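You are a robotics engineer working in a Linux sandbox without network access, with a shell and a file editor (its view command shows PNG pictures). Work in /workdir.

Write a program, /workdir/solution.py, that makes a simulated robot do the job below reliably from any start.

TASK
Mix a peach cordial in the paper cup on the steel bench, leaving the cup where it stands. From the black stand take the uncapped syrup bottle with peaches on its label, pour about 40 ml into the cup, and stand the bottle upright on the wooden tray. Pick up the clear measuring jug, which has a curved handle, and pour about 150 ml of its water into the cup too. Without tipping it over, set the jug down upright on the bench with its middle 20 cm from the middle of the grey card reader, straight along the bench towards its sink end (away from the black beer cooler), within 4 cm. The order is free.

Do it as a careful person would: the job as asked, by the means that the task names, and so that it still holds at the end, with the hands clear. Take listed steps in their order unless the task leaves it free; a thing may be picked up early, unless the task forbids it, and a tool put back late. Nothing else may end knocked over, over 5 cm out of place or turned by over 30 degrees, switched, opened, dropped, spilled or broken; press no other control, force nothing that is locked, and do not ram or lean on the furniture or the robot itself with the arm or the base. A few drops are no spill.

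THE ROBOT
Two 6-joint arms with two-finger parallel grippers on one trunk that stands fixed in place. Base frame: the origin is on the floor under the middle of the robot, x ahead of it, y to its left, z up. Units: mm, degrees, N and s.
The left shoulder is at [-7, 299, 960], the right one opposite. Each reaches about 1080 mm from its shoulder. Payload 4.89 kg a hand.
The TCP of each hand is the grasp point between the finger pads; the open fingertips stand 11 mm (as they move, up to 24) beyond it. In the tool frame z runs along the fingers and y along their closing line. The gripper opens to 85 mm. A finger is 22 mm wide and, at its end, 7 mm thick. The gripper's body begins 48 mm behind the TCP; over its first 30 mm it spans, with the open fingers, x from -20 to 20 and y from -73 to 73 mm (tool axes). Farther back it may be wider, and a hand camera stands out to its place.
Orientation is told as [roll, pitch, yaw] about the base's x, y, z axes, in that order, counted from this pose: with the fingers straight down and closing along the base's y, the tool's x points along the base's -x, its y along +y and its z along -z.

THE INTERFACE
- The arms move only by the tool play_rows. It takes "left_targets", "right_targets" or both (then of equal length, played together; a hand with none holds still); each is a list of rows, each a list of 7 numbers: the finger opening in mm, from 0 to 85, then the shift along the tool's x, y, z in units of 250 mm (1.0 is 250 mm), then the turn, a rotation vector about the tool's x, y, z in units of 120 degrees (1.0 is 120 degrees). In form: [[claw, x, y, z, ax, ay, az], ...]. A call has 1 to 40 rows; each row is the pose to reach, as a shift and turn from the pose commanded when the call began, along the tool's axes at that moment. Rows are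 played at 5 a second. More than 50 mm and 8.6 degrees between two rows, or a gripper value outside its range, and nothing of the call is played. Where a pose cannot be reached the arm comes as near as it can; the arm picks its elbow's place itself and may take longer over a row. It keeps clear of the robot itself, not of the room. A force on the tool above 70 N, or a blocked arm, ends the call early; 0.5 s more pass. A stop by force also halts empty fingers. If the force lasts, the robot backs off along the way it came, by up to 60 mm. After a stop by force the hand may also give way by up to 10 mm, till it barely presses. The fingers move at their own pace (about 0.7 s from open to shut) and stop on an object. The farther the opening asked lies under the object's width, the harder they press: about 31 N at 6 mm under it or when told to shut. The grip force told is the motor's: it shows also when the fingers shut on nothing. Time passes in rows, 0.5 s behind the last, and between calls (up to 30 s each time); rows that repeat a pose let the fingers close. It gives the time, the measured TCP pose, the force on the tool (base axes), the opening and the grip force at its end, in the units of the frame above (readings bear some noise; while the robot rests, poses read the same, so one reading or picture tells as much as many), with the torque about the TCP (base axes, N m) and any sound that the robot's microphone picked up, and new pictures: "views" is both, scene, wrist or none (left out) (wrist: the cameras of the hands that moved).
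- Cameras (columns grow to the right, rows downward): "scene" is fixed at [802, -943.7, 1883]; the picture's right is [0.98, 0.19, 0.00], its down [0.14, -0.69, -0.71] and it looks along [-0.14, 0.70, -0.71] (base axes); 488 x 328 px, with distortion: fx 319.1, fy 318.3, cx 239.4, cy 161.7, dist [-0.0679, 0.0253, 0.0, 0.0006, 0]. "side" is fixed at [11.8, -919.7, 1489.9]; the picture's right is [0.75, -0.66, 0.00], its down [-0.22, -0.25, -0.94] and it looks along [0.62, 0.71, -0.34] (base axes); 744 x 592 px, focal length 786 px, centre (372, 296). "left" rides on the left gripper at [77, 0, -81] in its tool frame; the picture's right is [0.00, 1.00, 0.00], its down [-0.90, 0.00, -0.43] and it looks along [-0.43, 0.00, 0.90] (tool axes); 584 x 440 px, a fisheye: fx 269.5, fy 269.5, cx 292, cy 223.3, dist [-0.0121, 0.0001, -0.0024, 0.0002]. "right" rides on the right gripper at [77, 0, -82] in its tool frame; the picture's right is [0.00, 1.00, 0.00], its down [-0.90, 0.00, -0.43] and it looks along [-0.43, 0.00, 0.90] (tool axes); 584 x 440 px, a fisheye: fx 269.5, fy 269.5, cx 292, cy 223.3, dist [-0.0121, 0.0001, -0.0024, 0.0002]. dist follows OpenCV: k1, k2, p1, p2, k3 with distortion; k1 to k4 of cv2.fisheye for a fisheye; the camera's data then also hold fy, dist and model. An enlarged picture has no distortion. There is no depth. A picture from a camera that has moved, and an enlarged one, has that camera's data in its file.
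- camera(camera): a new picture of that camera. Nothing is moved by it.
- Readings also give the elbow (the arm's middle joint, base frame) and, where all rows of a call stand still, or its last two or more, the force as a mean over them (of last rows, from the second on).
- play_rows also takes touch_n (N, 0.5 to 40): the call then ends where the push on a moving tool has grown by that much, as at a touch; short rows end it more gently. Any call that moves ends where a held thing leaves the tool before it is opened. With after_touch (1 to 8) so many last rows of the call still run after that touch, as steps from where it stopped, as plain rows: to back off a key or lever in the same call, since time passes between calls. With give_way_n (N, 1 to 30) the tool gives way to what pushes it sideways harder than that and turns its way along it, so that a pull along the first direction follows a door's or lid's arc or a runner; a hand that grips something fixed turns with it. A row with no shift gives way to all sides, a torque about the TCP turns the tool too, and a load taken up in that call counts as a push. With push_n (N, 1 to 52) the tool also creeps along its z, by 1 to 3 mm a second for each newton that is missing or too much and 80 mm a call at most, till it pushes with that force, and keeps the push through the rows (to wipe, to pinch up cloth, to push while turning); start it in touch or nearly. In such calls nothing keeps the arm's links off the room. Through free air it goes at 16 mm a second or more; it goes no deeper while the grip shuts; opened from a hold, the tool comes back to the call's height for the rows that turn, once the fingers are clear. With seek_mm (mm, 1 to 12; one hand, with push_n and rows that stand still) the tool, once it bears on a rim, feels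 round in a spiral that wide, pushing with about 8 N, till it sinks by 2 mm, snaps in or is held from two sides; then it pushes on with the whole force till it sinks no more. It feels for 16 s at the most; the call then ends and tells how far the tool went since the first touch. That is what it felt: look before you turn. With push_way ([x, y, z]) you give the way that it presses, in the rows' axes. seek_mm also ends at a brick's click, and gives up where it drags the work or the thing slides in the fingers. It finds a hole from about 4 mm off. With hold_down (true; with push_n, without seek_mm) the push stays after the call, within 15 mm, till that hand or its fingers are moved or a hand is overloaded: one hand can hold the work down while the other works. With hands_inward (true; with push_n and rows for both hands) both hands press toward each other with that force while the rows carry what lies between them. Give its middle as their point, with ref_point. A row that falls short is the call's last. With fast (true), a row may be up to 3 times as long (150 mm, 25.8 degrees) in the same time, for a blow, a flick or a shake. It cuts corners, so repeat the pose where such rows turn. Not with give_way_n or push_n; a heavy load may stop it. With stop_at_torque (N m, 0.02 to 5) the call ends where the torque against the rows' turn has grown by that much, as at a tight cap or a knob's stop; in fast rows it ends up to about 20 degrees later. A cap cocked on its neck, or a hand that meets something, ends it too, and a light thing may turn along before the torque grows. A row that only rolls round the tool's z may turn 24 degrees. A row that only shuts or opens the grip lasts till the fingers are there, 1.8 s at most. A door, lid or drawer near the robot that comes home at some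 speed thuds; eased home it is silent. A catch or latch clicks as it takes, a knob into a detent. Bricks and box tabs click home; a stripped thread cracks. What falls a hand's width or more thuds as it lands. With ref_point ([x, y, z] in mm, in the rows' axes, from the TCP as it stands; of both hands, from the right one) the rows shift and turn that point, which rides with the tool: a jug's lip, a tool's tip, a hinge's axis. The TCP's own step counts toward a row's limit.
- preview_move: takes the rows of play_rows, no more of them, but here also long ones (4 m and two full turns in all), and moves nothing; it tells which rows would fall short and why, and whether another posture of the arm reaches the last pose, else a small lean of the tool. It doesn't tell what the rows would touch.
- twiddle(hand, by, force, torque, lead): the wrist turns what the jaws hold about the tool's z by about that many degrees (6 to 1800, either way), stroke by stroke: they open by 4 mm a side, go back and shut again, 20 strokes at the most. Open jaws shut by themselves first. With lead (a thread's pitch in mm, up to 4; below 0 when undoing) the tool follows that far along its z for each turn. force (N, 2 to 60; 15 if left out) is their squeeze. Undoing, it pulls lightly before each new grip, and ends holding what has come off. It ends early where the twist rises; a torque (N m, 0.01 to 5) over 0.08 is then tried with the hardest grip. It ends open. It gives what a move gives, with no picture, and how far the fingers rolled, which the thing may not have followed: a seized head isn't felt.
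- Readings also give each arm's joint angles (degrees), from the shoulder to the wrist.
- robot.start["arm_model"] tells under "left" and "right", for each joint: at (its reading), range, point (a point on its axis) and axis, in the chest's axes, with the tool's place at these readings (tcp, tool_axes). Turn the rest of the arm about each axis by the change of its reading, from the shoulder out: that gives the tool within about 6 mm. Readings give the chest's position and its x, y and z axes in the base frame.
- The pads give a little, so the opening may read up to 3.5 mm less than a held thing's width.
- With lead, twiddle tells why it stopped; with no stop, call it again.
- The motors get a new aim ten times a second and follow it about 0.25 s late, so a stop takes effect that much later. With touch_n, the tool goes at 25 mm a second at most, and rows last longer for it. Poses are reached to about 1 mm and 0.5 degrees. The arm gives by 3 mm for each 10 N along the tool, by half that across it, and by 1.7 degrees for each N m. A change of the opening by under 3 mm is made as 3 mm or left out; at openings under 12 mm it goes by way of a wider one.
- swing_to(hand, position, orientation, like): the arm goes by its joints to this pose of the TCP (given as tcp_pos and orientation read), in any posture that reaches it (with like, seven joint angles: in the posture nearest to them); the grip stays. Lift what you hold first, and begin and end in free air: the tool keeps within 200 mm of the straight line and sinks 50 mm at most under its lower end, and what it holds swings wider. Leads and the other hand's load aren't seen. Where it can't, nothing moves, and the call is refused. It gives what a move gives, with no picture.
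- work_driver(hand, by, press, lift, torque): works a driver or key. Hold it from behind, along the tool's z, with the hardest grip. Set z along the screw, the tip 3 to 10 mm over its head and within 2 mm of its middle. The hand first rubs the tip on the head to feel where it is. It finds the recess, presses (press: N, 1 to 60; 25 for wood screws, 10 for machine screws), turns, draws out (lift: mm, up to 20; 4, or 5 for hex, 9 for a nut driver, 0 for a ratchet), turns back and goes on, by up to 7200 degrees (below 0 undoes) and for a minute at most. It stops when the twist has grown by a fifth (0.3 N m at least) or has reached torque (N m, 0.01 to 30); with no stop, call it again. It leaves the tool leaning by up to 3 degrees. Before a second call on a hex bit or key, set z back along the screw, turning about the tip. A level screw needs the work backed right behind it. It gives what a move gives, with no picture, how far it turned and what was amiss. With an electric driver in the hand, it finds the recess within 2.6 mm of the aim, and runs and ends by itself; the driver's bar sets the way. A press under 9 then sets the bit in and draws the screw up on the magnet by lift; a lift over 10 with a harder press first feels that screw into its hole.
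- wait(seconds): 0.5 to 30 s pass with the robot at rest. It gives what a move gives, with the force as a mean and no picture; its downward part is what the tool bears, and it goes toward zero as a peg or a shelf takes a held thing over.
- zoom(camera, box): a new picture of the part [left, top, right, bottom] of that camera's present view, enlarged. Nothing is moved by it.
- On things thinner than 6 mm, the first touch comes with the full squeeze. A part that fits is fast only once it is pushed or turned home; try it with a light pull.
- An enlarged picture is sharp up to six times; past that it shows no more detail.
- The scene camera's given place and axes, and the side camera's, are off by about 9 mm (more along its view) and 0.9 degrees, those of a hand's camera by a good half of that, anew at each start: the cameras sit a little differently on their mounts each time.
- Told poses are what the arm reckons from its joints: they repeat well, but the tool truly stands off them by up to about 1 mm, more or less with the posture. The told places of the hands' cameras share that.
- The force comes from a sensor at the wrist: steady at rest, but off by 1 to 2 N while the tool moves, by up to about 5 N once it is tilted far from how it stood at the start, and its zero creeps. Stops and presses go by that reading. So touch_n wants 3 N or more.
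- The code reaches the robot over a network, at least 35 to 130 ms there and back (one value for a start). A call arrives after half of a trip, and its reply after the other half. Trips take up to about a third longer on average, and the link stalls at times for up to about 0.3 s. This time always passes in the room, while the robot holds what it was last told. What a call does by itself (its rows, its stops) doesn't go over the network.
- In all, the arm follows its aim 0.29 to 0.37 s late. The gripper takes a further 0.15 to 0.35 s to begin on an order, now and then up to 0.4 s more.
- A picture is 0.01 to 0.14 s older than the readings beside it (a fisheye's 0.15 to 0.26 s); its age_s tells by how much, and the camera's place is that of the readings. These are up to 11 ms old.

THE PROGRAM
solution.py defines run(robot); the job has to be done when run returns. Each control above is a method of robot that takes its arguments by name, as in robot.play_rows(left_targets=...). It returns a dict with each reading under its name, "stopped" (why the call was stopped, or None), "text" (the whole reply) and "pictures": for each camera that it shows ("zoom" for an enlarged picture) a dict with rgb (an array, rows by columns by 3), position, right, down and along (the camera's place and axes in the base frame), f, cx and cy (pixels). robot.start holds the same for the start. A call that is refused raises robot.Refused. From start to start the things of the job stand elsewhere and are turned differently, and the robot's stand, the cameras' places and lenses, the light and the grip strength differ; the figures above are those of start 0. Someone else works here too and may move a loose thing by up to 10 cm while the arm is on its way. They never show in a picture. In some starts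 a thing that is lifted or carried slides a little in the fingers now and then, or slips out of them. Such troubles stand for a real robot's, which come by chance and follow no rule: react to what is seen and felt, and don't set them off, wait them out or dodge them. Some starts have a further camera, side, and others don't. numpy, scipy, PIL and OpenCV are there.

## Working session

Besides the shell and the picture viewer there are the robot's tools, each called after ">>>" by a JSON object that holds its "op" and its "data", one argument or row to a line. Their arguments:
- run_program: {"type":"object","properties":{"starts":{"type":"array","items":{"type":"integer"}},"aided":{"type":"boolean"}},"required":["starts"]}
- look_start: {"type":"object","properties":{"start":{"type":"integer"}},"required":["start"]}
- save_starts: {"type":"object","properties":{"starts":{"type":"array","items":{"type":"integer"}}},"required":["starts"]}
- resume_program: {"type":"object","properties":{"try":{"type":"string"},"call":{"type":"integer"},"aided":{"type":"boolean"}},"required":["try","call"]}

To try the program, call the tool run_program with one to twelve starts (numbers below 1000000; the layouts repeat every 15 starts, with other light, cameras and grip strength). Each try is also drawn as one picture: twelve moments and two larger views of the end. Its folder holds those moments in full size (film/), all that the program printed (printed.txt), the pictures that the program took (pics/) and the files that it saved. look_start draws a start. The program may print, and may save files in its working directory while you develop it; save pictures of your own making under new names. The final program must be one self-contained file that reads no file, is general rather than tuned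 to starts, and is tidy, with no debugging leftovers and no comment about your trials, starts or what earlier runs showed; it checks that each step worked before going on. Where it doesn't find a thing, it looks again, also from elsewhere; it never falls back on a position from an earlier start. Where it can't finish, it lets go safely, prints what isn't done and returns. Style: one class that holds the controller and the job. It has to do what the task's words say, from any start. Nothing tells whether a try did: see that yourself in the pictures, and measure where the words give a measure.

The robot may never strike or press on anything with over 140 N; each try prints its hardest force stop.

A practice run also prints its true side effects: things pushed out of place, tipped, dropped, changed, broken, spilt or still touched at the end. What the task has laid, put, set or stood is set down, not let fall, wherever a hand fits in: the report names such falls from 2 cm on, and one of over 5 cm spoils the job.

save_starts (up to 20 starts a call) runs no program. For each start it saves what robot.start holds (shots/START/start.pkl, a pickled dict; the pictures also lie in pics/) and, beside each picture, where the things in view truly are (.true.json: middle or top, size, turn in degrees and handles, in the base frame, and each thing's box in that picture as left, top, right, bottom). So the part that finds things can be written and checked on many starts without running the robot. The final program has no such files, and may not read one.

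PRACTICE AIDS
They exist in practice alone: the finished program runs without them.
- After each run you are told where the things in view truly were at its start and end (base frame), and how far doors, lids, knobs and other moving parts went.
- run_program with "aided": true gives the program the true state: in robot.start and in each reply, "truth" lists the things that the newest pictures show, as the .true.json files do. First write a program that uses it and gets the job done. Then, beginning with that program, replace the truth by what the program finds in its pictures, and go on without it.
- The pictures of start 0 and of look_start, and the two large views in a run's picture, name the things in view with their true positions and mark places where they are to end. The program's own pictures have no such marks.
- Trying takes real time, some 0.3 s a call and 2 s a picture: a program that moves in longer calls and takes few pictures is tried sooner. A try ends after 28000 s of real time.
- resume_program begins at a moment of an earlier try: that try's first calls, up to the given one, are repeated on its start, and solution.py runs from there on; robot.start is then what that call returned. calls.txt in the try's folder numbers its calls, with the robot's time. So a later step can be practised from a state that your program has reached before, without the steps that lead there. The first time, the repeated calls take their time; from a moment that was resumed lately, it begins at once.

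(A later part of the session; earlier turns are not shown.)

```bash
cd /workdir && cat src/a_geom.py
```

```text
"""Mixes a peach cordial: syrup from the bottle and water from the jug go into the paper cup.

The right hand pours while the left hand's camera reads the level in the cup. Every move is
checked beforehand against a model of the room and of the things found on the bench.
Units are mm, ml, degrees and N; a pose is (position, axes) in the base frame.
"""
import functools
import itertools
import math
import warnings
from types import SimpleNamespace

import cv2
import numpy as np
from scipy import ndimage
from scipy.optimize import least_squares, minimize
from scipy.sparse.csgraph import dijkstra
from scipy.spatial.distance import cdist
from scipy.spatial.transform import Rotation

UP = np.array([0.0, 0.0, 1.0])
FINGERS_DOWN = np.diag([-1.0, 1.0, -1.0])
OTHER = {"left": "right", "right": "left"}

# The arms: link lengths, joint ranges and the hand camera's mount.
SHOULDER = np.array([60.0, -420.0, 960.0])
UPPER_ARM, FOREARM, WRIST_SIDE, WRIST_STEP, TOOL_LENGTH = 425.0, 392.0, 134.0, 100.0, 242.0
JOINT_RANGE = np.array([[-167, 167], [-92, 109], [12, 160], [-62, 269], [-167, 167], [-171, 171.0]])
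MIRROR = {"left": np.array([1.0, -1.0, 1.0]), "right": np.ones(3)}
CAMERA_PLACE = np.array([77.0, 0.0, -81.5])
CAMERA_AXES = np.array([[0.0, -0.9025, -0.4308], [1.0, 0.0, 0.0], [0.0, -0.4308, 0.9025]])

# The furniture as boxes (x0, x1, y0, y1, z0, z1), from the bench's front corner at the cooler end.
BENCH_TOP = 900.0
FURNITURE = {
    "bench": (0, 720, -1500, 0, 0, 900),
    "stand": (235, 760, 95, 580, 0, 900),
    "wall": (710, 920, -1520, 880, 0, 2500),
    "stop cock": (660, 740, -175, -105, 900, 1090),
    "shelf": (482, 740, -1520, -337, 1392, 1425),
    "glasses": (530, 740, -1520, -350, 1425, 1620),
    "bracket": (520, 740, -475, -440, 1335, 1400),
    "bracket foot": (600, 740, -475, -440, 1225, 1400),
    "cooler": (248, 740, 208, 580, 900, 1850),
    "cooler handle": (380, 505, 180, 210, 1130, 1220),
    "bottles": (318, 680, 102, 185, 900, 1230),
    "beer glass": (248, 308, 131, 191, 900, 1060),
    "taps": (105, 250, 260, 500, 1150, 1490),
    "drip tray": (80, 250, 220, 500, 900, 1075),
    "keg": (-180, 235, -5, 580, 0, 900),
    "counter": (-880, 740, 580, 1180, 0, 1500),
    "plate": (35, 245, -1015, -805, 900, 925),
    "sponge": (350, 740, -1520, -920, 900, 955),
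    "spray": (595, 740, -1040, -915, 900, 1180),
    "grill": (400, 740, -1520, -1140, 900, 1120),
    "bottle cap": (560, 615, -115, -62, 900, 930),
}
NEAREST_ROOM = (np.array([250.0, 140.0, 0.0]), np.eye(3))
TRUNK = [(-130, 180, -510, 510, 0, 805), (-135, -50, -45, 65, 0, 1900)]

# The things, each in its own frame: z up from its foot, the jug's x towards its handle.
CUP_HEIGHT, CUP_RADIUS, CUP_ROLL = 112.0, 44.7, 1.6
CUP_FLOOR, CUP_FLOOR_BORE, CUP_TOP_BORE = 2.5, 29.1, 42.0
WALL_HEIGHTS = np.arange(-6, 102, 0.25)
JUG_HEIGHT, JUG_RADIUS, JUG_RIM, JUG_SPOUT, JUG_HANDLE, JUG_MIDDLE = 145.0, 59.5, 58.5, 71.0, 94.5, 7.0
BOTTLE_HEIGHT, BOTTLE_RADIUS, NECK_RADIUS, STRIPE_HEIGHT = 316.0, 38.0, 14.5, 288.0
BOTTLE_PROFILE = [(188, 203, 215.5, 230, 242, 274, 316), (38, 35.6, 30, 21, 17.2, 14.5, 12.8)]
READER_HALF, TRAY_HALF, TRAY_FLOOR = (88.0, 41.0), (174.0, 129.0), 9.0

SYRUP_ML, WATER_ML, JUG_FROM_READER = 40.0, 150.0, 200.0
LIFT, CARRY_MARGINS = 30.0, (26, 16, 9)


def unit(v):
    v = np.asarray(v, float)
    return v / np.linalg.norm(v, axis=-1, keepdims=True)


def turn(axis, degrees):
    return Rotation.from_rotvec(unit(axis) * math.radians(degrees)).as_matrix()


def heading(degrees):
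    return np.array([math.cos(math.radians(degrees)), math.sin(math.radians(degrees)), 0.0])


def bearing(v):
    return math.degrees(math.atan2(v[1], v[0]))


def wrap(degrees):
    return (degrees + 180.0) % 360.0 - 180.0


def axes_along(z, x):
    """Axes with the given z and an x as near as can be to the given one."""
    z = unit(z)
    x = unit(x - z * np.dot(x, z))
    return np.column_stack([x, np.cross(z, x), z])


def angle_between(a, b):
    return math.degrees(Rotation.from_matrix(a.T @ b).magnitude())


def compose(a, b):
    return a[0] + a[1] @ b[0], a[1] @ b[1]


def invert(a):
    return -a[1].T @ a[0], a[1].T


def shifted(pose, by):
    return pose[0] + by, pose[1]


def line(a, b, mm=20.0, degrees=6.0):
    """Evenly spaced poses after a, up to and including b."""
    spin = Rotation.from_matrix(a[1].T @ b[1]).as_rotvec()
    n = math.ceil(max(1, np.linalg.norm(b[0] - a[0]) / mm, math.degrees(np.linalg.norm(spin)) / degrees))
    parts = np.arange(1, n + 1) / n
    turns = Rotation.from_rotvec(np.outer(parts, spin)).as_matrix()
    return [(a[0] + (b[0] - a[0]) * s, a[1] @ r) for s, r in zip(parts, turns)]


def lines(poses, mm=20.0):
    """Evenly spaced poses from each of the poses to the next."""
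    return [pose for a, b in zip(poses, poses[1:]) for pose in line(a, b, mm)]


def camera_pose(eye, target, roll):
    """The tool pose that has its camera at eye, and the target in view well clear of the fingers."""
    along = unit(target - eye)
    down = turn(along, roll) @ axes_along(along, UP + [0.01, 0, 0])[:, 0]
    axes = np.column_stack([np.cross(down, along), down, along]) @ turn([-1, 0, 0], 6) @ CAMERA_AXES.T
    return eye - axes @ CAMERA_PLACE, axes


def rowdot(a, b):
    return np.sum(a * b, axis=-1)


def forward(hand, joints):
    """TCP positions, tool axes and the arm's corner points for an array of joint angles."""
    q = np.radians(np.atleast_2d(joints))[:, :, None]
    zero = np.zeros_like(q[:, 0])
    ahead = np.hstack([np.cos(q[:, 0]), np.sin(q[:, 0]), zero])
    side = np.cross(UP, ahead)
    pitch = q[:, 1] + q[:, 2] - q[:, 3]
    step = ahead * np.cos(pitch) - UP * np.sin(pitch)
    z = side * np.cos(q[:, 4]) - np.cross(step, side) * np.sin(q[:, 4])
    x = -step * np.cos(q[:, 5]) - np.cross(z, step) * np.sin(q[:, 5])
    elbow = SHOULDER + UPPER_ARM * (ahead * np.sin(q[:, 1]) + UP * np.cos(q[:, 1]))
    wrist = elbow + FOREARM * (ahead * np.sin(q[:, 1] + q[:, 2]) + UP * np.cos(q[:, 1] + q[:, 2]))
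    beside = WRIST_SIDE * side
    centre = wrist + beside + WRIST_STEP * step
    m = MIRROR[hand]
    corners = np.stack([SHOULDER + beside, elbow + beside, elbow, wrist, wrist + beside, centre], 1) * m
    x, z = x * m, z * m
    return corners[:, -1] + TOOL_LENGTH * z, np.stack([x, np.cross(z, x), z], 2), corners


def inverse(hand, poses, wrist):
    """Joint angles for each pose, NaN where it is out of reach; wrist is the fifth joint's sign."""
    m = MIRROR[hand]
    axes = np.array([pose[1] for pose in poses])
    x, z = axes[:, :, 0] * m, axes[:, :, 2] * m
    centre = np.array([pose[0] for pose in poses]) * m - TOOL_LENGTH * z - SHOULDER
    out = np.hypot(centre[:, 0], centre[:, 1])
    q1 = np.arctan2(centre[:, 1], centre[:, 0]) - np.arcsin(WRIST_SIDE / np.maximum(out, 200))
    ahead = np.column_stack([np.cos(q1), np.sin(q1), 0 * q1])
    side = np.cross(UP, ahead)
    q5 = wrist * np.arccos(np.clip(rowdot(z, side), -1, 1))
    pitch = np.arctan2(-wrist * rowdot(z, ahead), -wrist * z[:, 2])
    step = ahead * np.cos(pitch)[:, None] - np.outer(np.sin(pitch), UP)
    q6 = np.arctan2(-rowdot(x, np.cross(z, step)), -rowdot(x, step))
    far = rowdot(centre - WRIST_STEP * step, ahead)
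    high = centre[:, 2] - WRIST_STEP * step[:, 2]
    bend = np.clip((far ** 2 + high ** 2 - UPPER_ARM ** 2 - FOREARM ** 2) / (2 * UPPER_ARM * FOREARM), -1, 1)
    q3 = np.arccos(bend)
    q2 = np.arctan2(far, high) - np.arctan2(FOREARM * np.sin(q3), UPPER_ARM + FOREARM * bend)
    q = np.degrees(np.column_stack([q1, q2, q3, q2 + q3 - pitch, q5, q6]))
    q[:, 3] = (q[:, 3] + 76) % 360 - 76
    within = ((q >= JOINT_RANGE[:, 0]) & (q <= JOINT_RANGE[:, 1])).all(axis=1)
    q[~within | (out < 200)] = np.nan
    return q


def inverse_path(hand, poses, wrist):
    """Like inverse, but also NaN where a joint would have to jump between two poses."""
    q = inverse(hand, poses, wrist)
    q[1:][np.abs(np.diff(q, axis=0)).max(axis=1) > 25] = np.nan
    return q


def joint_line(hand, a, b):
    """Joint angles after a, up to and including b, close enough together to be rows."""
    tcp, axes, _ = forward(hand, np.linspace(a, b, 13))
    spins = Rotation.from_matrix(axes[:-1].transpose(0, 2, 1) @ axes[1:]).magnitude()
    pace = max(np.linalg.norm(np.diff(tcp, axis=0), axis=1).max() / 40, math.degrees(spins.max()) / 7.5)
    return np.linspace(a, b, math.ceil(max(12 * pace, np.abs(b - a).max() / 9, 1)) + 1)[1:]


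def cheapest_chain(costs, strides, leg):
    """The joined legs of a cheap way from node 0 to node 1, or None; leg(a, b) is None where it is barred.

    Steps within the nodes' strides are tried first, as they are seldom barred; then corners are cut.
    """
    leg = functools.cache(leg)
    weights = costs * (1 + (costs / (strides[:, None] + strides)) ** 2)
    for _ in range(120):
        spent, before = dijkstra(weights, indices=0, return_predecessors=True)
        if spent[1] == math.inf:
            return None
        chain = [1]
        while chain[0]:
            chain.insert(0, before[chain[0]])
        barred = [(a, b) for a, b in zip(chain, chain[1:]) if leg(a, b) is None]
        if not barred:
            break
        for a, b in barred:
            weights[a, b] = weights[b, a] = math.inf
    else:
        return None
    path = []
    while len(chain) > 1:
        spent = np.cumsum([0, *costs[chain[:-1], chain[1:]]])
        skip = next(i for i in range(len(chain) - 1, 0, -1)
                    if costs[chain[0], chain[i]] <= spent[i] and leg(chain[0], chain[i]))
        path, chain = path + leg(chain[0], chain[skip]), chain[skip:]
    return path


def finger_spheres(opening):
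    """Spheres (x, y, z, radius) in the tool's frame that cover both fingers."""
    half = opening / 2
    finger = [(half + 3, 12, 12), (half + 9, -8, 14), (half + 19, -28, 16), (half * 0.6 + 38, -48, 16),
              (half * 0.25 + 50, -70, 17)]
    return np.array([(0, side * y, z, r) for side in (-1, 1) for y, z, r in finger], float)


HAND_SPHERES = np.array([(0, 0, -72, 27), (0, 0, -110, 42), (0, 0, -150, 42), (0, 0, -195, 45), (0, 0, -242, 52),
                         (0, 0, -265, 45), (-43, 0, -105, 23), (82, 0, -97, 22), (55, 0, -110, 14)], float)
# Spheres along the links: first corner, second corner, part of the way, radius.
LINK_SPHERES = np.array([(0, 1, s, 60) for s in np.linspace(0.18, 1.05, 7)] + [(1, 2, s, 64) for s in (0.5, 1.05)]
                        + [(2, 3, s, 47) for s in np.linspace(0.15, 1, 8)]
                        + [(3, 4, s, 48) for s in (-0.12, 0.35, 0.7, 1.0)]
                        + [(4, 5, s, 48) for s in (-0.2, 0.5)])


def arm_spheres(hand, joints, in_tool):
    """Centres (poses by spheres by 3) and radii of spheres that cover the arm and those in its tool."""
    tcp, axes, corners = forward(hand, joints)
    a, b = corners[:, LINK_SPHERES[:, 0].astype(int)], corners[:, LINK_SPHERES[:, 1].astype(int)]
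    in_tool = np.vstack([HAND_SPHERES, in_tool])
    held = tcp[:, None] + in_tool[:, :3] @ axes.transpose(0, 2, 1)
    return np.hstack([a + (b - a) * LINK_SPHERES[:, 2:3], held]), np.r_[LINK_SPHERES[:, 3], in_tool[:, 3]]


def gaps_between(a, a_radii, b, b_radii):
    """For each pose, the least gap between two sets of spheres."""
    squares = rowdot(a, a)[:, :, None] + rowdot(b, b)[:, None] - 2 * a @ b.transpose(0, 2, 1)
    return (np.sqrt(np.maximum(squares, 0)) - a_radii[:, None] - b_radii).min(axis=(1, 2))


def own_gaps(centres, radii):
    """For each pose of an arm's spheres, the leeway of its hand, camera and fingers from its own links."""
    hand, fingers = len(LINK_SPHERES), len(LINK_SPHERES) + len(HAND_SPHERES)

    def gaps(part, links):
        return gaps_between(centres[:, part], radii[part], centres[:, :links], radii[:links])

    return np.min([gaps(slice(hand, fingers), 13) + 15, 2 * gaps(slice(fingers - 3, fingers), hand - 3) + 25,
                   2 * gaps(slice(fingers, None), hand - 3) - 45], axis=0)


def box_distance(points, boxes):
    """How far each point is from the nearest box (x0, x1, y0, y1, z0, z1); below 0 inside one."""
    boxes = np.asarray(boxes, float)
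    gap = np.maximum(boxes[:, ::2] - points[..., None, :], points[..., None, :] - boxes[:, 1::2])
    outside = np.sqrt(np.sum(np.maximum(gap, 0) ** 2, axis=-1))
    return (outside + np.minimum(gap.max(axis=-1), 0)).min(axis=-1)


def post_distance(points, place, radius, top):
    """How far each point is from an upright cylinder."""
    aside = np.hypot(points[..., 0] - place[0], points[..., 1] - place[1]) - radius
    above = points[..., 2] - top
    return np.hypot(np.maximum(aside, 0), np.maximum(above, 0)) + np.minimum(np.maximum(aside, above), 0)


def ring(count, radius, z, size):
    return [(*(radius * heading(360 * i / count))[:2], z, size) for i in range(count)]


LOAD_SPHERES = {
    "bottle": np.array(ring(6, 26, 13, 14) + [(0, 0, z, 40) for z in range(45, 200, 30)]
                       + [(0, 0, 228, 27), (0, 0, 260, 16), (0, 0, 285, 15), (0, 0, 305, 14)], float),
    "jug": np.array(ring(8, 38, 14, 15) + ring(10, 52, 137, 9) + [(0, 0, 54, 54), (0, 0, 92, 56), (-67, 0, 140, 6)]
                    + [(94, 0, z, 13) for z in (45, 70, 95, 125)], float),
}


def load_spheres(grip):
    """Spheres in the tool's frame that cover the thing in a grip, if there is one."""
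    if grip is None:
        return np.zeros((0, 4))
    (place, axes), spheres = grip.in_tool, LOAD_SPHERES[grip.thing]
    return np.column_stack([place + spheres[:, :3] @ axes.T, spheres[:, 3]])


def thing_distance(name, pose, points):
    """How far each point is from a thing that stands at pose."""
    p = (points - pose[0]) @ pose[1]
    if name == "cup":
        return post_distance(p, (0, 0), CUP_RADIUS + 1, CUP_HEIGHT)
    if name == "bottle":
        return np.minimum(post_distance(p, (0, 0), BOTTLE_RADIUS + 1, 225), post_distance(p, (0, 0), 18, BOTTLE_HEIGHT))
    if name == "jug":
        parts = [((0, 0), JUG_RADIUS + 1), ((-60, 0), 14), ((70, 0), 14), ((90, 0), 14)]
        return np.min([post_distance(p, at, radius, JUG_HEIGHT) for at, radius in parts], axis=0)
    if name == "reader":
        x, y = READER_HALF
        return box_distance(p, [(-x, x, -y, y, -50, 54)])
    x, y = TRAY_HALF
    return box_distance(p, [(-x, x, -y, 12 - y, -50, 52), (-x, x, y - 12, y, -50, 52),
                            (-x, 12 - x, -y, y, -50, 80), (x - 12, x, -y, y, -50, 80)])


def other_bottles(place):
    """Boxes for the bottles in the row on the stand, but for one that stands at the place in the room."""
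    first, last, front, back, foot, top = FURNITURE["bottles"]
    parts = {"nearer": (first, place[0] - 47), "farther": (place[0] + 47, last)}
    boxes = {}
    for side, (x0, x1) in parts.items():
        if x1 - x0 > BOTTLE_RADIUS:
            boxes[side + " bottles"] = (x0, x1, front, back, foot, top - 85)
            boxes[side + " necks"] = (x0 + 19, x1 - 19, front + 19, back - 19, foot, top)
    return boxes


def standing(place, yaw=0.0, lift=0.0):
    """The pose of a thing that stands on the bench, or that much above it."""
    return np.array([place[0], place[1], BENCH_TOP + lift]), turn(UP, yaw)


# ---- Grips and poses

def looking_down(x, y, z, yaw=0, lean=0):
    return np.array([x, y, z], float), turn(UP, yaw) @ turn([0, -1, 0], lean) @ FINGERS_DOWN


def make_grip(thing, hand, wrist, opening, widths, place, axes, stations, hinge):
    """A way to hold a thing: the tool at place and axes in the thing's frame, where it may turn about the hinge.

    The fingers come in at the opening, by way of the stations (back, up), and shut to within the widths.
    """
    return SimpleNamespace(thing=thing, hand=hand, wrist=wrist, opening=opening, widths=widths, stations=stations,
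                           hinge=np.array(hinge, float), in_tool=invert((np.array(place, float), axes)),
                           kind=(thing, wrist, *axes[:, 2]), aims=None)


def aimed(grip, poses):
    """The grip, with the joint angles at which it would have its thing at each of the poses as its aims."""
    return SimpleNamespace(**{**vars(grip), "aims": joints_for(grip, poses)})


def joint_way(joints, aims):
    """The distance to the nearest of the aims that takes neither a folded wrist nor a joint's long way round."""
    q = np.radians(np.vstack([joints, aims]))
    from_fold = np.arctan2(np.sin(q[:, 3] - q[:, 1] - q[:, 2]) * np.sin(q[:, 4]), -np.cos(q[:, 4])) % math.tau
    changes = np.abs(np.degrees(np.column_stack([q[1:] - q[0], from_fold[1:] - from_fold[0]])))
    return np.where(changes.max(axis=1) < 170, np.linalg.norm(changes[:, :6], axis=1), math.inf).min()


def joints_for(grip, poses):
    return inverse(grip.hand, [tool_for(grip, pose) for pose in poses], grip.wrist)


def neck_grip(lean):
    """From above at a slant, with the camera underneath."""
    axes = axes_along(turn([0, 1, 0], lean) @ heading(0), -UP)
    return make_grip("bottle", "left", 1, 65, (24, 38), (0, 0, 285), axes, [(130, 110), (65, 30)], (0, 0, 305))


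def body_grip():
    axes = axes_along(turn([0, 1, 0], 8) @ heading(0), UP)
    return make_grip("bottle", "right", -1, 85, (66, 80), (-3, 0, 140), axes, [(135, 110), (66, 55)], (0, 0, 120))


def handle_grip(side, wrist):
    """From the side, with one finger between the handle's bar and the jug."""
    axes = axes_along(turn(UP, 90 * side) @ turn([0, 1, 0], 30) @ heading(0), UP)
    place = [JUG_HANDLE + 1.5, 0, 80] - 7 * axes[:, 2]
    return make_grip("jug", "right", wrist, 24, (5, 17), place, axes, [(85, 90), (60, 0)], (JUG_HANDLE, 0, 80))


def tool_for(grip, pose):
    """The tool's pose when the thing in its grip is at pose."""
    return compose(pose, invert(grip.in_tool))


def slips(x=0.0, y=0.0, z=0.0, pivot=0.0, yaw=0.0):
    """All the slips in a grip (a shift and a turn, in the thing's axes) that the given values make up."""
    return np.stack(np.meshgrid(x, y, z, 0.0, pivot, yaw), -1).reshape(-1, 6)


def slipped(pose, hinge, changes):
    """The places and the axes of a held thing after each of the slips."""
    turns = Rotation.from_rotvec(changes[:, 3:], degrees=True).as_matrix()
    places = hinge + (turns @ (changes[:, :3] - hinge)[:, :, None])[:, :, 0]
    return pose[0] + places @ pose[1].T, pose[1] @ turns


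def way_in(grip, tool):
    """The tool's poses at the grip's stations and, last, at the thing."""
    ahead = unit(tool[1][:, 2] * [1, 1, 0])
    return [shifted(tool, up * UP - back * ahead) for back, up in grip.stations] + [tool]


@functools.cache
def parked_body(hand):
    centres, radii = arm_spheres(hand, inverse(hand, [PARKING[hand]], 1), finger_spheres(85))
    return centres[0], radii


def pour_pose(name, cup, way, spin, tilt):
    """The pose of a vessel that is tilted towards the heading way, with its lip over the cup."""
    axes = turn(heading(way + 90), tilt) @ turn(UP, way + spin)
    if name == "jug":
        lip, foot, short, gap = np.array([-JUG_SPOUT, 0, JUG_HEIGHT]), 52.0, 6.0, 30.0
    else:
        lip, foot, short, gap = turn(UP, -spin) @ [NECK_RADIUS - 2, 0, BOTTLE_HEIGHT], BOTTLE_RADIUS, 12.0, 24.0
    a = math.radians(tilt)
    under = lip[2] * math.cos(a) + (foot - math.hypot(*lip[:2])) * math.sin(a)
    height = max(CUP_HEIGHT + gap, under + LIFT + min(tilt, 15))
    back = short + (2.2 * max(0.0, 40 - tilt) if name == "bottle" else 0.75 * max(0.0, 55 - tilt))
    return cup[0] + height * UP - back * heading(way) - axes @ lip, axes


PARKING = {"left": looking_down(300, 250, 1330), "right": looking_down(300, -250, 1330)}
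SURVEY = {"left": [(380, 200, 1330, 0, 0), (440, 90, 1300, 60, 0), (450, 120, 1330, -55, 0), (470, 20, 1340, 5, 25)],
          "right": [(380, -300, 1330, 0, 0), (450, -200, 1300, 55, 0), (450, -420, 1300, -50, 0),
                    (470, -330, 1340, -5, 25)]}
NECK_GRIPS = [neck_grip(30), neck_grip(42), neck_grip(20)]
BODY_GRIP = body_grip()
HANDLE_GRIPS = [handle_grip(side, wrist) for wrist in (1, -1) for side in (1, -1)]

# How to look at a thing: the height of its mark, the mm to show around that, the slants to look from,
# and the least scores that count as a sighting from afar, from near by, and where it has just been seen.
SIGHTS = {
    "cup": SimpleNamespace(height=65, size=85, slants=(33, 50), far=0.35, near=0.45, again=0.35),
    "jug": SimpleNamespace(height=140, size=100, slants=(12, 40), far=0.08, near=0.45, again=0.27),
    "bottle": SimpleNamespace(height=STRIPE_HEIGHT, size=35, slants=(48, 65), far=0.25, near=0.55, again=0.42),
    "reader": SimpleNamespace(height=30, size=115, slants=(8, 40), far=0.5, near=0.55),
    "tray": SimpleNamespace(height=30, size=330, slants=(10, 55), far=0.5, near=0.4),
}

# How to follow a thing in a grip: the slips that may stand for errors at first sight, those that may mend that sight,
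# those that may come later, and the least score that counts. Then, for each part of a slip, the score that a change
# of one mm or degree has to gain, and the least change that is allowed for.
SAGS = {"pivot": np.arange(-6, 2), "yaw": np.arange(-6, 6.1, 1.5)}
SLIPS = {
    "bottle": SimpleNamespace(first=slips(np.arange(-11, 9, 0.7), np.arange(-3, 3.1, 0.75), np.arange(-4, 9)),
                              mends=slips(np.arange(-7, 7.1, 0.7), (-1.5, -0.75, 0, 0.75, 1.5), (-2, -1, 0, 1, 2)),
                              later=slips(y=(-1, 0, 1), z=np.arange(0, -60, -1.5), pivot=np.arange(-18, 19)), least=0.3,
                              doubts=(0.012, 0, 0.016, 0, 0.04, 0), changes=(99, 99, 2.5, 99, 3.5, 99)),
    "jug": SimpleNamespace(first=slips(z=np.arange(-12, 13), **SAGS), mends=slips(),
                           later=slips(z=np.arange(0, -45, -1), **SAGS), least=0.22,
                           doubts=(0, 0, 0.016, 0, 0, 0), changes=(99, 99, 2.5, 99, 99, 99)),
}

# How to pour: the tilt that is still dry (for no weight, and less per N), the greatest tilt, the greatest step,
# the ml still to come for each degree of a step, the least flow in ml a second, the ml that may be missing
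# in the end, and the contrast of the drink's edge.
POURING = {
    "bottle": SimpleNamespace(dry=(100, 1.6), most=112, step=0.7, ml_per_degree=55, trickle=2, slack=4, edge=0.2),
    "jug": SimpleNamespace(dry=(77, 4.7), most=85, step=1.0, ml_per_degree=60, trickle=7, slack=8, edge=0.15),
}
```

```bash
cd /workdir && cat src/c_motion.py src/d_look.py
```

```text
class Cordial:
    """The controller and the job. A step that can't go on raises RuntimeError and is tried afresh."""

    def __init__(self, robot):
        self.robot = robot
        self.random = np.random.default_rng(1)
        self.state = dict(robot.start)
        self.aim = {hand: self.pose(hand) for hand in OTHER}
        self.opening = {hand: 85.0 for hand in OTHER}
        self.lenses = {hand: make_lens(robot.start["pictures"][hand]) for hand in OTHER}
        self.corrections = {}
        self.room = NEAREST_ROOM
        self.furniture = dict(FURNITURE)
        self.things = {}
        self.reaching = {}
        self.held = {}
        self.setbacks = 0
        self.unfit = set()
        self.pouring = None
        self.level = CUP_FLOOR
        self.syrup = 0.0

    # ---- Readings and plain moves

    def note(self, reply):
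        self.state.update(reply)
        return reply

    def pose(self, hand):
        angles = Rotation.from_euler("xyz", self.state[hand + "_orientation"], degrees=True)
        return np.array(self.state[hand + "_tcp_pos"], float), angles.as_matrix() @ FINGERS_DOWN

    def joints(self, hand):
        return np.array(self.state[hand + "_joint angles"], float)[[0, 1, 3, 4, 5, 6]]

    def wrist(self, hand):
        return 1 if self.joints(hand)[4] > 0 else -1

    def width(self, hand):
        return self.state[hand + "_grip_width"]

    def rest(self, seconds):
        self.note(self.robot.wait(seconds=seconds))

    def bearing_force(self, hand):
        """The downward force on the resting tool."""
        self.rest(1.0)
        return -self.state[hand + "_mean force"][2]

    def whim(self):
        """Chance that lets other choices come first after setbacks."""
        return self.random.normal(0, 4 * max(self.setbacks - 1, 0))

    def load_pose(self, hand):
        return compose(self.pose(hand), self.held[hand].in_tool)

    def has_hold(self, hand):
        least, most = self.held[hand].widths
        return least < self.width(hand) < most

    def play(self, hand, poses, opening=None, fine=False, **options):
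        """Plays the poses and returns why the arm stopped early, if it did.

        Fine moves count from the last commanded pose, so that small steps add up exactly.
        """
        if opening is not None:
            self.opening[hand] = float(opening)
        while poses:
            origin = invert(self.aim[hand] if fine else self.pose(hand))
            steps = [compose(origin, pose) for pose in poses[:40]]
            shifts = np.array([shift for shift, _ in steps])
            spins = Rotation.from_matrix([axes for _, axes in steps]).as_rotvec(degrees=True)
            count = np.argmax(np.r_[np.linalg.norm(spins, axis=1), 180] > 160)
            rows = np.column_stack([np.full(len(steps), self.opening[hand]), shifts / 250, spins / 120])[:count]
            stopped = self.note(self.robot.play_rows(**{hand + "_targets": rows.tolist()}, **options))["stopped"]
            aim, here, poses = poses[count - 1], self.pose(hand), poses[count:]
            if not stopped and (np.linalg.norm(here[0] - aim[0]) > 8 or angle_between(here[1], aim[1]) > 4):
                stopped = "fell short"
            self.aim[hand] = here if stopped else aim
            if stopped:
                return stopped
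        return None

    def follow(self, hand, poses, opening=None, **options):
        """Plays the poses and checks that the hand got there with what it holds."""
        stopped = self.play(hand, poses, opening, **options)
        if stopped:
            raise RuntimeError(f"the {hand} arm {stopped}")
        if hand in self.held and not self.has_hold(hand):
            raise RuntimeError(f"the {hand} hand has lost its hold")

    def set_fingers(self, hand, opening):
        self.play(hand, [self.aim[hand]] * 5, opening, fine=True)

    # ---- Free ways

    def body(self, hand, joints=None):
        """The spheres of an arm with its load, as it stands or at each of the given joint angles."""
        in_tool = np.vstack([finger_spheres(self.width(hand)), load_spheres(self.held.get(hand))])
        centres, radii = arm_spheres(hand, self.joints(hand) if joints is None else joints, in_tool)
        return centres.reshape(-1, 3), np.tile(radii, len(centres))

    def in_room(self, points):
        return (points - self.room[0]) @ self.room[1]

    def room_gaps(self, centres, radii, touching=(), wariness=1.0):
        """The gaps from spheres to all that stands above the bench top; those to loose things divided by wariness."""
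        boxes = [box for box in self.furniture.values() if box[5] > BENCH_TOP]
        gaps = box_distance(self.in_room(centres), boxes) - radii
        for name, pose in self.things.items():
            if name not in touching:
                gaps = np.minimum(gaps, (thing_distance(name, pose, centres) - radii) / wariness)
        return gaps

    def clearances(self, hand, joints, grip=None, opening=None, other="as it stands", **how):
        """For each row of joint angles, the least gap between the arm or what it grips and anything else."""
        joints = np.atleast_2d(joints)
        result = np.full(len(joints), -math.inf)
        within = ~np.isnan(joints[:, 0])
        if not within.any():
            return result
        if opening is None:
            opening = grip.widths[1] if grip else max(self.width(hand), self.opening[hand])
        load = load_spheres(grip)
        centres, radii = arm_spheres(hand, joints[within], np.vstack([finger_spheres(opening), load]))
        own = len(radii) - len(load)
        tops = [box for box in self.furniture.values() if box[5] <= BENCH_TOP]
        gaps = [self.room_gaps(centres, radii, **how).min(axis=1),
                (box_distance(self.in_room(centres[:, :own]), tops) - radii[:own]).min(axis=1),
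                (box_distance(centres, TRUNK) - radii).min(axis=1),
                own_gaps(centres, radii)]
        other = self.body(OTHER[hand]) if isinstance(other, str) else other
        if other is not None:
            gaps.append(gaps_between(centres, radii, other[0][None], other[1]) - 10)
        result[within] = np.min(gaps, axis=0)
        return result

    def path_clearance(self, hand, poses, wrist, **how):
        joints = inverse_path(hand, poses, wrist)
        return -math.inf if np.isnan(joints).any() else self.clearances(hand, joints, **how).min()

    def route(self, hand, goal, margin, **how):
        """Poses that take the empty hand to the goal's joint angles clear of everything, or None."""
        ends, wrist = np.array([self.joints(hand), goal]), self.wrist(hand)
        at_ends = self.clearances(hand, ends, **how)

        def leg(a, b):
            path = joint_line(hand, a, b)
            poses = list(zip(*forward(hand, path)[:2]))
            need = (at_ends - 3 + 0.6 * np.abs(path[:, None] - ends).max(axis=2)).min(axis=1)
            free = self.clearances(hand, inverse_path(hand, poses, wrist), **how) >= np.minimum(need, margin)
            return poses if free.all() else None

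        direct = leg(*ends)
        if direct:
            return direct
        backed_off = [(tcp + up * UP - back * axes[:, 2], axes) for tcp, axes in zip(*forward(hand, ends)[:2])
                      for up, back in ((90, 0), (60, 70), (0, 90), (180, 50), (260, 0))]
        others = ends[0] + (ends[1] - ends[0]) * self.random.uniform(0, 1, (400, 6))
        others += self.random.normal(0, 22, others.shape)
        vias = inverse(hand, backed_off + list(zip(*forward(hand, others)[:2])), wrist)
        gaps = self.clearances(hand, vias, **how)
        nodes, gaps = np.vstack([ends, vias[gaps >= margin]]), np.r_[margin, margin, gaps[gaps >= margin]]
        scaled, strides = nodes * [1.5, 1.5, 1.2, 1, 0.8, 0.5], np.minimum(gaps, 80) / 2
        return cheapest_chain(cdist(scaled, scaled) + 10, strides, lambda a, b: leg(nodes[a], nodes[b]))

    def travel(self, hand, pose, wrist=1, opening=None):
        """Takes the empty hand to the pose, with its wrist bent the given way."""
        goal = inverse(hand, [pose], wrist)[0]
        if self.clearances(hand, goal, opening=opening)[0] < 5:
            raise RuntimeError(f"the {hand} hand has no room where it should go")
        if wrist != self.wrist(hand):
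            self.turn_wrist_over(hand)
        self.travel_to_joints(hand, goal, opening)

    def travel_to_joints(self, hand, goal, opening=None):
        """Keeps well away from the loose things where there is room, since someone may have moved them."""
        widest = max(self.width(hand), opening or 0)
        for margin, wariness in ((35, 3.0), (30, 2.0), (25, 1.3), (15, 1.0), (15, 1.0)):
            path = self.route(hand, goal, margin, wariness=wariness, opening=widest)
            if path:
                return self.follow(hand, path, opening)
        raise RuntimeError(f"there is no free way for the {hand} arm")

    def park(self, hand):
        if np.linalg.norm(self.pose(hand)[0] - PARKING[hand][0]) > 20:
            self.travel(hand, PARKING[hand], opening=85)

    def turn_wrist_over(self, hand):
        """Swings the fifth joint through zero, in the free air over the arm's own side."""
        sides = {1: np.array([-62.0, -28, 104, 150, 25, -80]), -1: np.array([-62.0, -28, 104, 10, -25, 60])}
        wrist = self.wrist(hand)
        self.travel_to_joints(hand, sides[wrist])
        goal = sides[-wrist]
        tcp, axes, _ = forward(hand, goal)
        angles = Rotation.from_matrix(axes[0] @ FINGERS_DOWN).as_euler("xyz", degrees=True)
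        self.note(self.robot.swing_to(hand=hand, position=tcp[0].tolist(), orientation=angles.tolist(),
                                      like=np.insert(goal, 2, 0.0).tolist()))
        self.aim[hand] = self.pose(hand)
        if self.wrist(hand) == wrist:
            raise RuntimeError(f"the {hand} wrist didn't turn over")

    def carry_path(self, grip, start, goal, margin, **how):
        """Poses for carrying a thing upright from one pose to another, as low and direct as can be, or None."""
        spin = Rotation.from_matrix(goal[1] @ start[1].T).as_rotvec(degrees=True)[2]
        arm, axes = tool_for(grip, (np.zeros(3), turn(UP, -spin) @ goal[1]))

        def poses(states):
            turns = Rotation.from_rotvec(np.outer(states[:, 3], UP), degrees=True).as_matrix()
            return list(zip(states[:, :3] + turns @ arm, turns @ axes))

        def spare(states, joints):
            need = at_ends - 50 / margin + 0.3 * np.maximum(cdist(states, ends) - 40, 0)
            return self.clearances(grip.hand, joints, grip, **how) - np.minimum(need.min(axis=1), margin)

        def leg(a, b):
            count = math.ceil(max(np.linalg.norm((b - a)[:3]) / 16, abs(b[3] - a[3]) / 4, 1))
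            states = np.linspace(a, b, count + 1)
            path = poses(states)
            joints = inverse_path(grip.hand, path, grip.wrist)
            return path[1:] if not np.isnan(joints).any() and spare(states, joints).min() >= 0 else None

        for whole_spin in (spin, spin - math.copysign(360, spin))[:1 + (abs(spin) > 90)]:
            ends = np.array([[*start[0], 0], [*goal[0], whole_spin]])
            at_ends = self.clearances(grip.hand, inverse(grip.hand, poses(ends), grip.wrist), grip, **how)
            if at_ends[0] < -15 or at_ends[1] < 0:
                return None
            vias, low = np.zeros((0, 4)), ends[:, 2].min()
            for rise in (0, 30, 60, 90, 120, 155):
                others = ends[0] + (ends[1] - ends[0]) * self.random.uniform(0, 1, (700, 2))[:, [0, 0, 0, 1]]
                others += self.random.normal(0, [130, 130, 0, 25], others.shape)
                nearby = [end + [*(far * heading(way)), 0] for end in ends
                          for way in range(0, 360, 30 if rise else 10) for far in (way / 12 if rise else 70, 110)]
                level = np.vstack([nearby, others])
                level[:, 2] = low + rise
                vias = np.vstack([level, vias[self.random.uniform(0, 1, len(vias)) < 0.6]])
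                spares = in_parts(lambda part: spare(part, inverse(grip.hand, poses(part), grip.wrist)), vias, 300)
                vias, strides = vias[spares >= 0], 15 + np.r_[10, 10, np.minimum(spares[spares >= 0], 70)]
                nodes = np.vstack([ends, vias])
                scaled, height = nodes * [1, 1, 1, 2], (nodes[:, None, 2] + nodes[:, 2]) / 2 - low
                path = cheapest_chain(cdist(scaled, scaled) * (1 + height / 80) + 15, strides,
                                      lambda a, b: leg(nodes[a], nodes[b]))
                if path:
                    righting = line(tool_for(grip, start), poses(ends)[0], 10, 3)
                    return [compose(pose, grip.in_tool) for pose in righting + path]
        return None

    # ---- Looking

    def look(self, hand, target=None, size=None):
        """A view from the resting hand; enlarged to size mm around the target, if there is one."""
        tool, lens = self.pose(hand), self.lenses[hand]
        lens.pose = compose(tool, (CAMERA_PLACE, CAMERA_AXES))
        box = size and zoom_box(lens, target, size)
        if box:
            picture = self.note(self.robot.zoom(camera=hand, box=box))["pictures"]["zoom"]
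        else:
            picture = self.note(self.robot.camera(camera=hand))["pictures"][hand]
        other = OTHER[hand]
        centres, radii = arm_spheres(other, self.joints(other), finger_spheres(self.width(other)))
        knuckles = [(12, side * (self.width(hand) / 4 + 14), -50, 21) for side in (-1, 1)]
        own = np.vstack([finger_spheres(self.width(hand)), knuckles, HAND_SPHERES[:1]])
        view = make_view(hand, picture, np.vstack([tool[0] + own[:, :3] @ tool[1].T, centres[0]]),
                         np.r_[own[:, 3] + 1, radii])
        view.mount = lens.pose
        if self.corrections:
            correct_view(view, *self.corrections[hand])
        return view

    def mark(self, name):
        return self.things[name][0] + SIGHTS[name].height * UP

    def floor(self, places):
        """The height of the bench top or the tray's floor at the places."""
        if "tray" not in self.things:
            return BENCH_TOP
        middle, axes = self.things["tray"]
        return BENCH_TOP + TRAY_FLOOR * (np.abs((places - middle) @ axes)[..., :2] < TRAY_HALF).all(axis=-1)

    def find(self, name, views, box, least):
        """Looks for a thing within the box, notes where it is and tells whether it was found."""
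        if name == "bottle":
            feet = level_grid(box, BENCH_TOP, 2.0).reshape(-1, 3)
            feet[:, 2] = self.floor(feet)
            others = [box for title, box in self.furniture.items() if title.endswith(" bottles")]
            if others:
                feet = feet[box_distance(self.in_room(feet + 50 * UP), others) > 15]
            found = find_bottle(views[0], feet, np.eye(3))
        else:
            found = {"cup": find_cup, "jug": find_jug, "reader": find_reader, "tray": find_tray}[name](views, box)
        return self.accept(name, *found, least)

    def accept(self, name, pose, score, least):
        """Notes a sighting if it is good enough. A bottle in the row on the stand is no longer part of that row."""
        if score < least:
            return False
        self.things[name] = pose
        if name == "bottle" and box_distance(self.in_room(pose[0] + UP), [FURNITURE["bottles"]]) < 0:
            self.furniture.pop("bottles", None)
            self.furniture.update(other_bottles(self.in_room(pose[0])))
        return True

    def survey(self):
        """Looks over the bench with both hands and finds the room and the things."""
        views = []
        for hand in OTHER:
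            for spot in SURVEY[hand]:
                change = self.random.uniform(-1, 1, 5) * [40, 60, 30, 20, 10] * bool(self.corrections)
                pose = looking_down(*(spot + change))
                if self.clearances(hand, inverse(hand, [pose], 1))[0] > 20:
                    self.travel(hand, pose)
                    self.rest(0.5)
                    views.append(self.look(hand))
            self.park(hand)
        if not self.corrections:
            errors = mount_errors(views)
            for hand in OTHER:
                tints = np.vstack([view.tint[view.clear > 0] for view in views if view.hand == hand])
                self.corrections[hand] = errors[hand], np.median(tints, axis=0)
            for view in views:
                correct_view(view, *self.corrections[view.hand])
        room, score = find_bench(views)
        if score < 0.5:
            raise RuntimeError("the bench isn't found")
        self.room = room
        x, y = room[0][:2]
        for name in ("cup", "jug", "reader", "tray"):
            self.find(name, views, (x + 30, x + 660, y - 950, y - 30), SIGHTS[name].far)
        self.accept("bottle", *find_peaches([view for view in views if view.hand == "left"],
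                                            (x + 200, x + 700, y - 60, y + 260)), SIGHTS["bottle"].far)
        missing = set(SIGHTS) - set(self.things)
        if missing:
            raise RuntimeError("not found: " + ", ".join(sorted(missing)))
        self.inspect("right", "jug")
        self.park("right")
        self.inspect("left", "cup")

    def viewpoint(self, hand, name, wrist, near):
        """A free pose with a clear view of a thing, as near as can be to the given joint angles."""
        target, count = self.mark(name), 900
        sides, slants = self.random.uniform(0, 360, count), self.random.uniform(*SIGHTS[name].slants, count)
        distances = self.random.uniform(280, 650, count) + 0.4 * SIGHTS[name].size
        eyes = np.array([target + far * (turn(heading(side), slant) @ UP)
                         for side, slant, far in zip(sides, slants, distances)])
        poses = [camera_pose(eye, target, self.random.uniform(0, 360)) for eye in eyes]
        joints = inverse(hand, poses, wrist)
        gaps = self.clearances(hand, joints, opening=85, wariness=2.0)
        sights = target + (eyes - target)[:, None] * np.linspace(0.2, 1, 14)[:, None]
        centres, radii = self.body(OTHER[hand])
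        seen = np.minimum(self.room_gaps(sights, 0, touching=(name,)).min(axis=1),
                          gaps_between(sights, np.zeros(14), centres[None], radii))
        merits = (2 * np.minimum(gaps, 45) + np.minimum(seen, 60) - 0.25 * distances
                  - 0.3 * np.linalg.norm(np.nan_to_num(joints) - near, axis=1))
        merits[(gaps < 18) | (seen < 5)] = -math.inf
        if merits.max() == -math.inf:
            raise RuntimeError(f"the {hand} hand has no view of the {name}")
        return poses[merits.argmax()]

    def inspect(self, hand, name, wrist=None, near=None):
        """Takes a close look at where a thing was. If it has gone, it must be found and then seen from elsewhere."""
        wrist, last_seen = wrist or self.wrist(hand), self.things[name]

        def seek(reach, least=SIGHTS[name].near):
            view = self.look(hand, self.mark(name), SIGHTS[name].size + reach)
            return self.find(name, [view], box_around(self.things[name][0], reach), least)

        for _ in range(5):
            self.travel(hand, self.viewpoint(hand, name, wrist, self.joints(hand) if near is None else near), wrist, 85)
            self.rest(0.5)
            if seek(15):
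                return
            self.things[name] = last_seen
            if seek(45) or seek(140, SIGHTS[name].far):
                seek(15)
            near = self.joints(hand) + self.random.normal(0, 40, 6)
        self.things[name] = last_seen
        raise RuntimeError(f"the {name} isn't found")

    def confirm(self, hand, name):
        """Checks from where the hand is that a thing is still in its place, and refines that place."""
        self.rest(0.5)
        pose, least = self.things[name], SIGHTS[name].again
        view = self.look(hand, self.mark(name), SIGHTS[name].size + 10)
        if name == "bottle":
            found = self.find(name, [view], box_around(pose[0], 10), least)
        elif name == "cup":
            found = self.accept(name, *fit_cup(view, pose, (8, 4, 2)), least)
        else:
            fitted, score = fit_jug([view], pose)
            found = self.accept(name, pose, score * (np.linalg.norm(fitted[0] - pose[0]) < 7), least)
        if not found:
            raise RuntimeError(f"the {name} isn't where it was")
```

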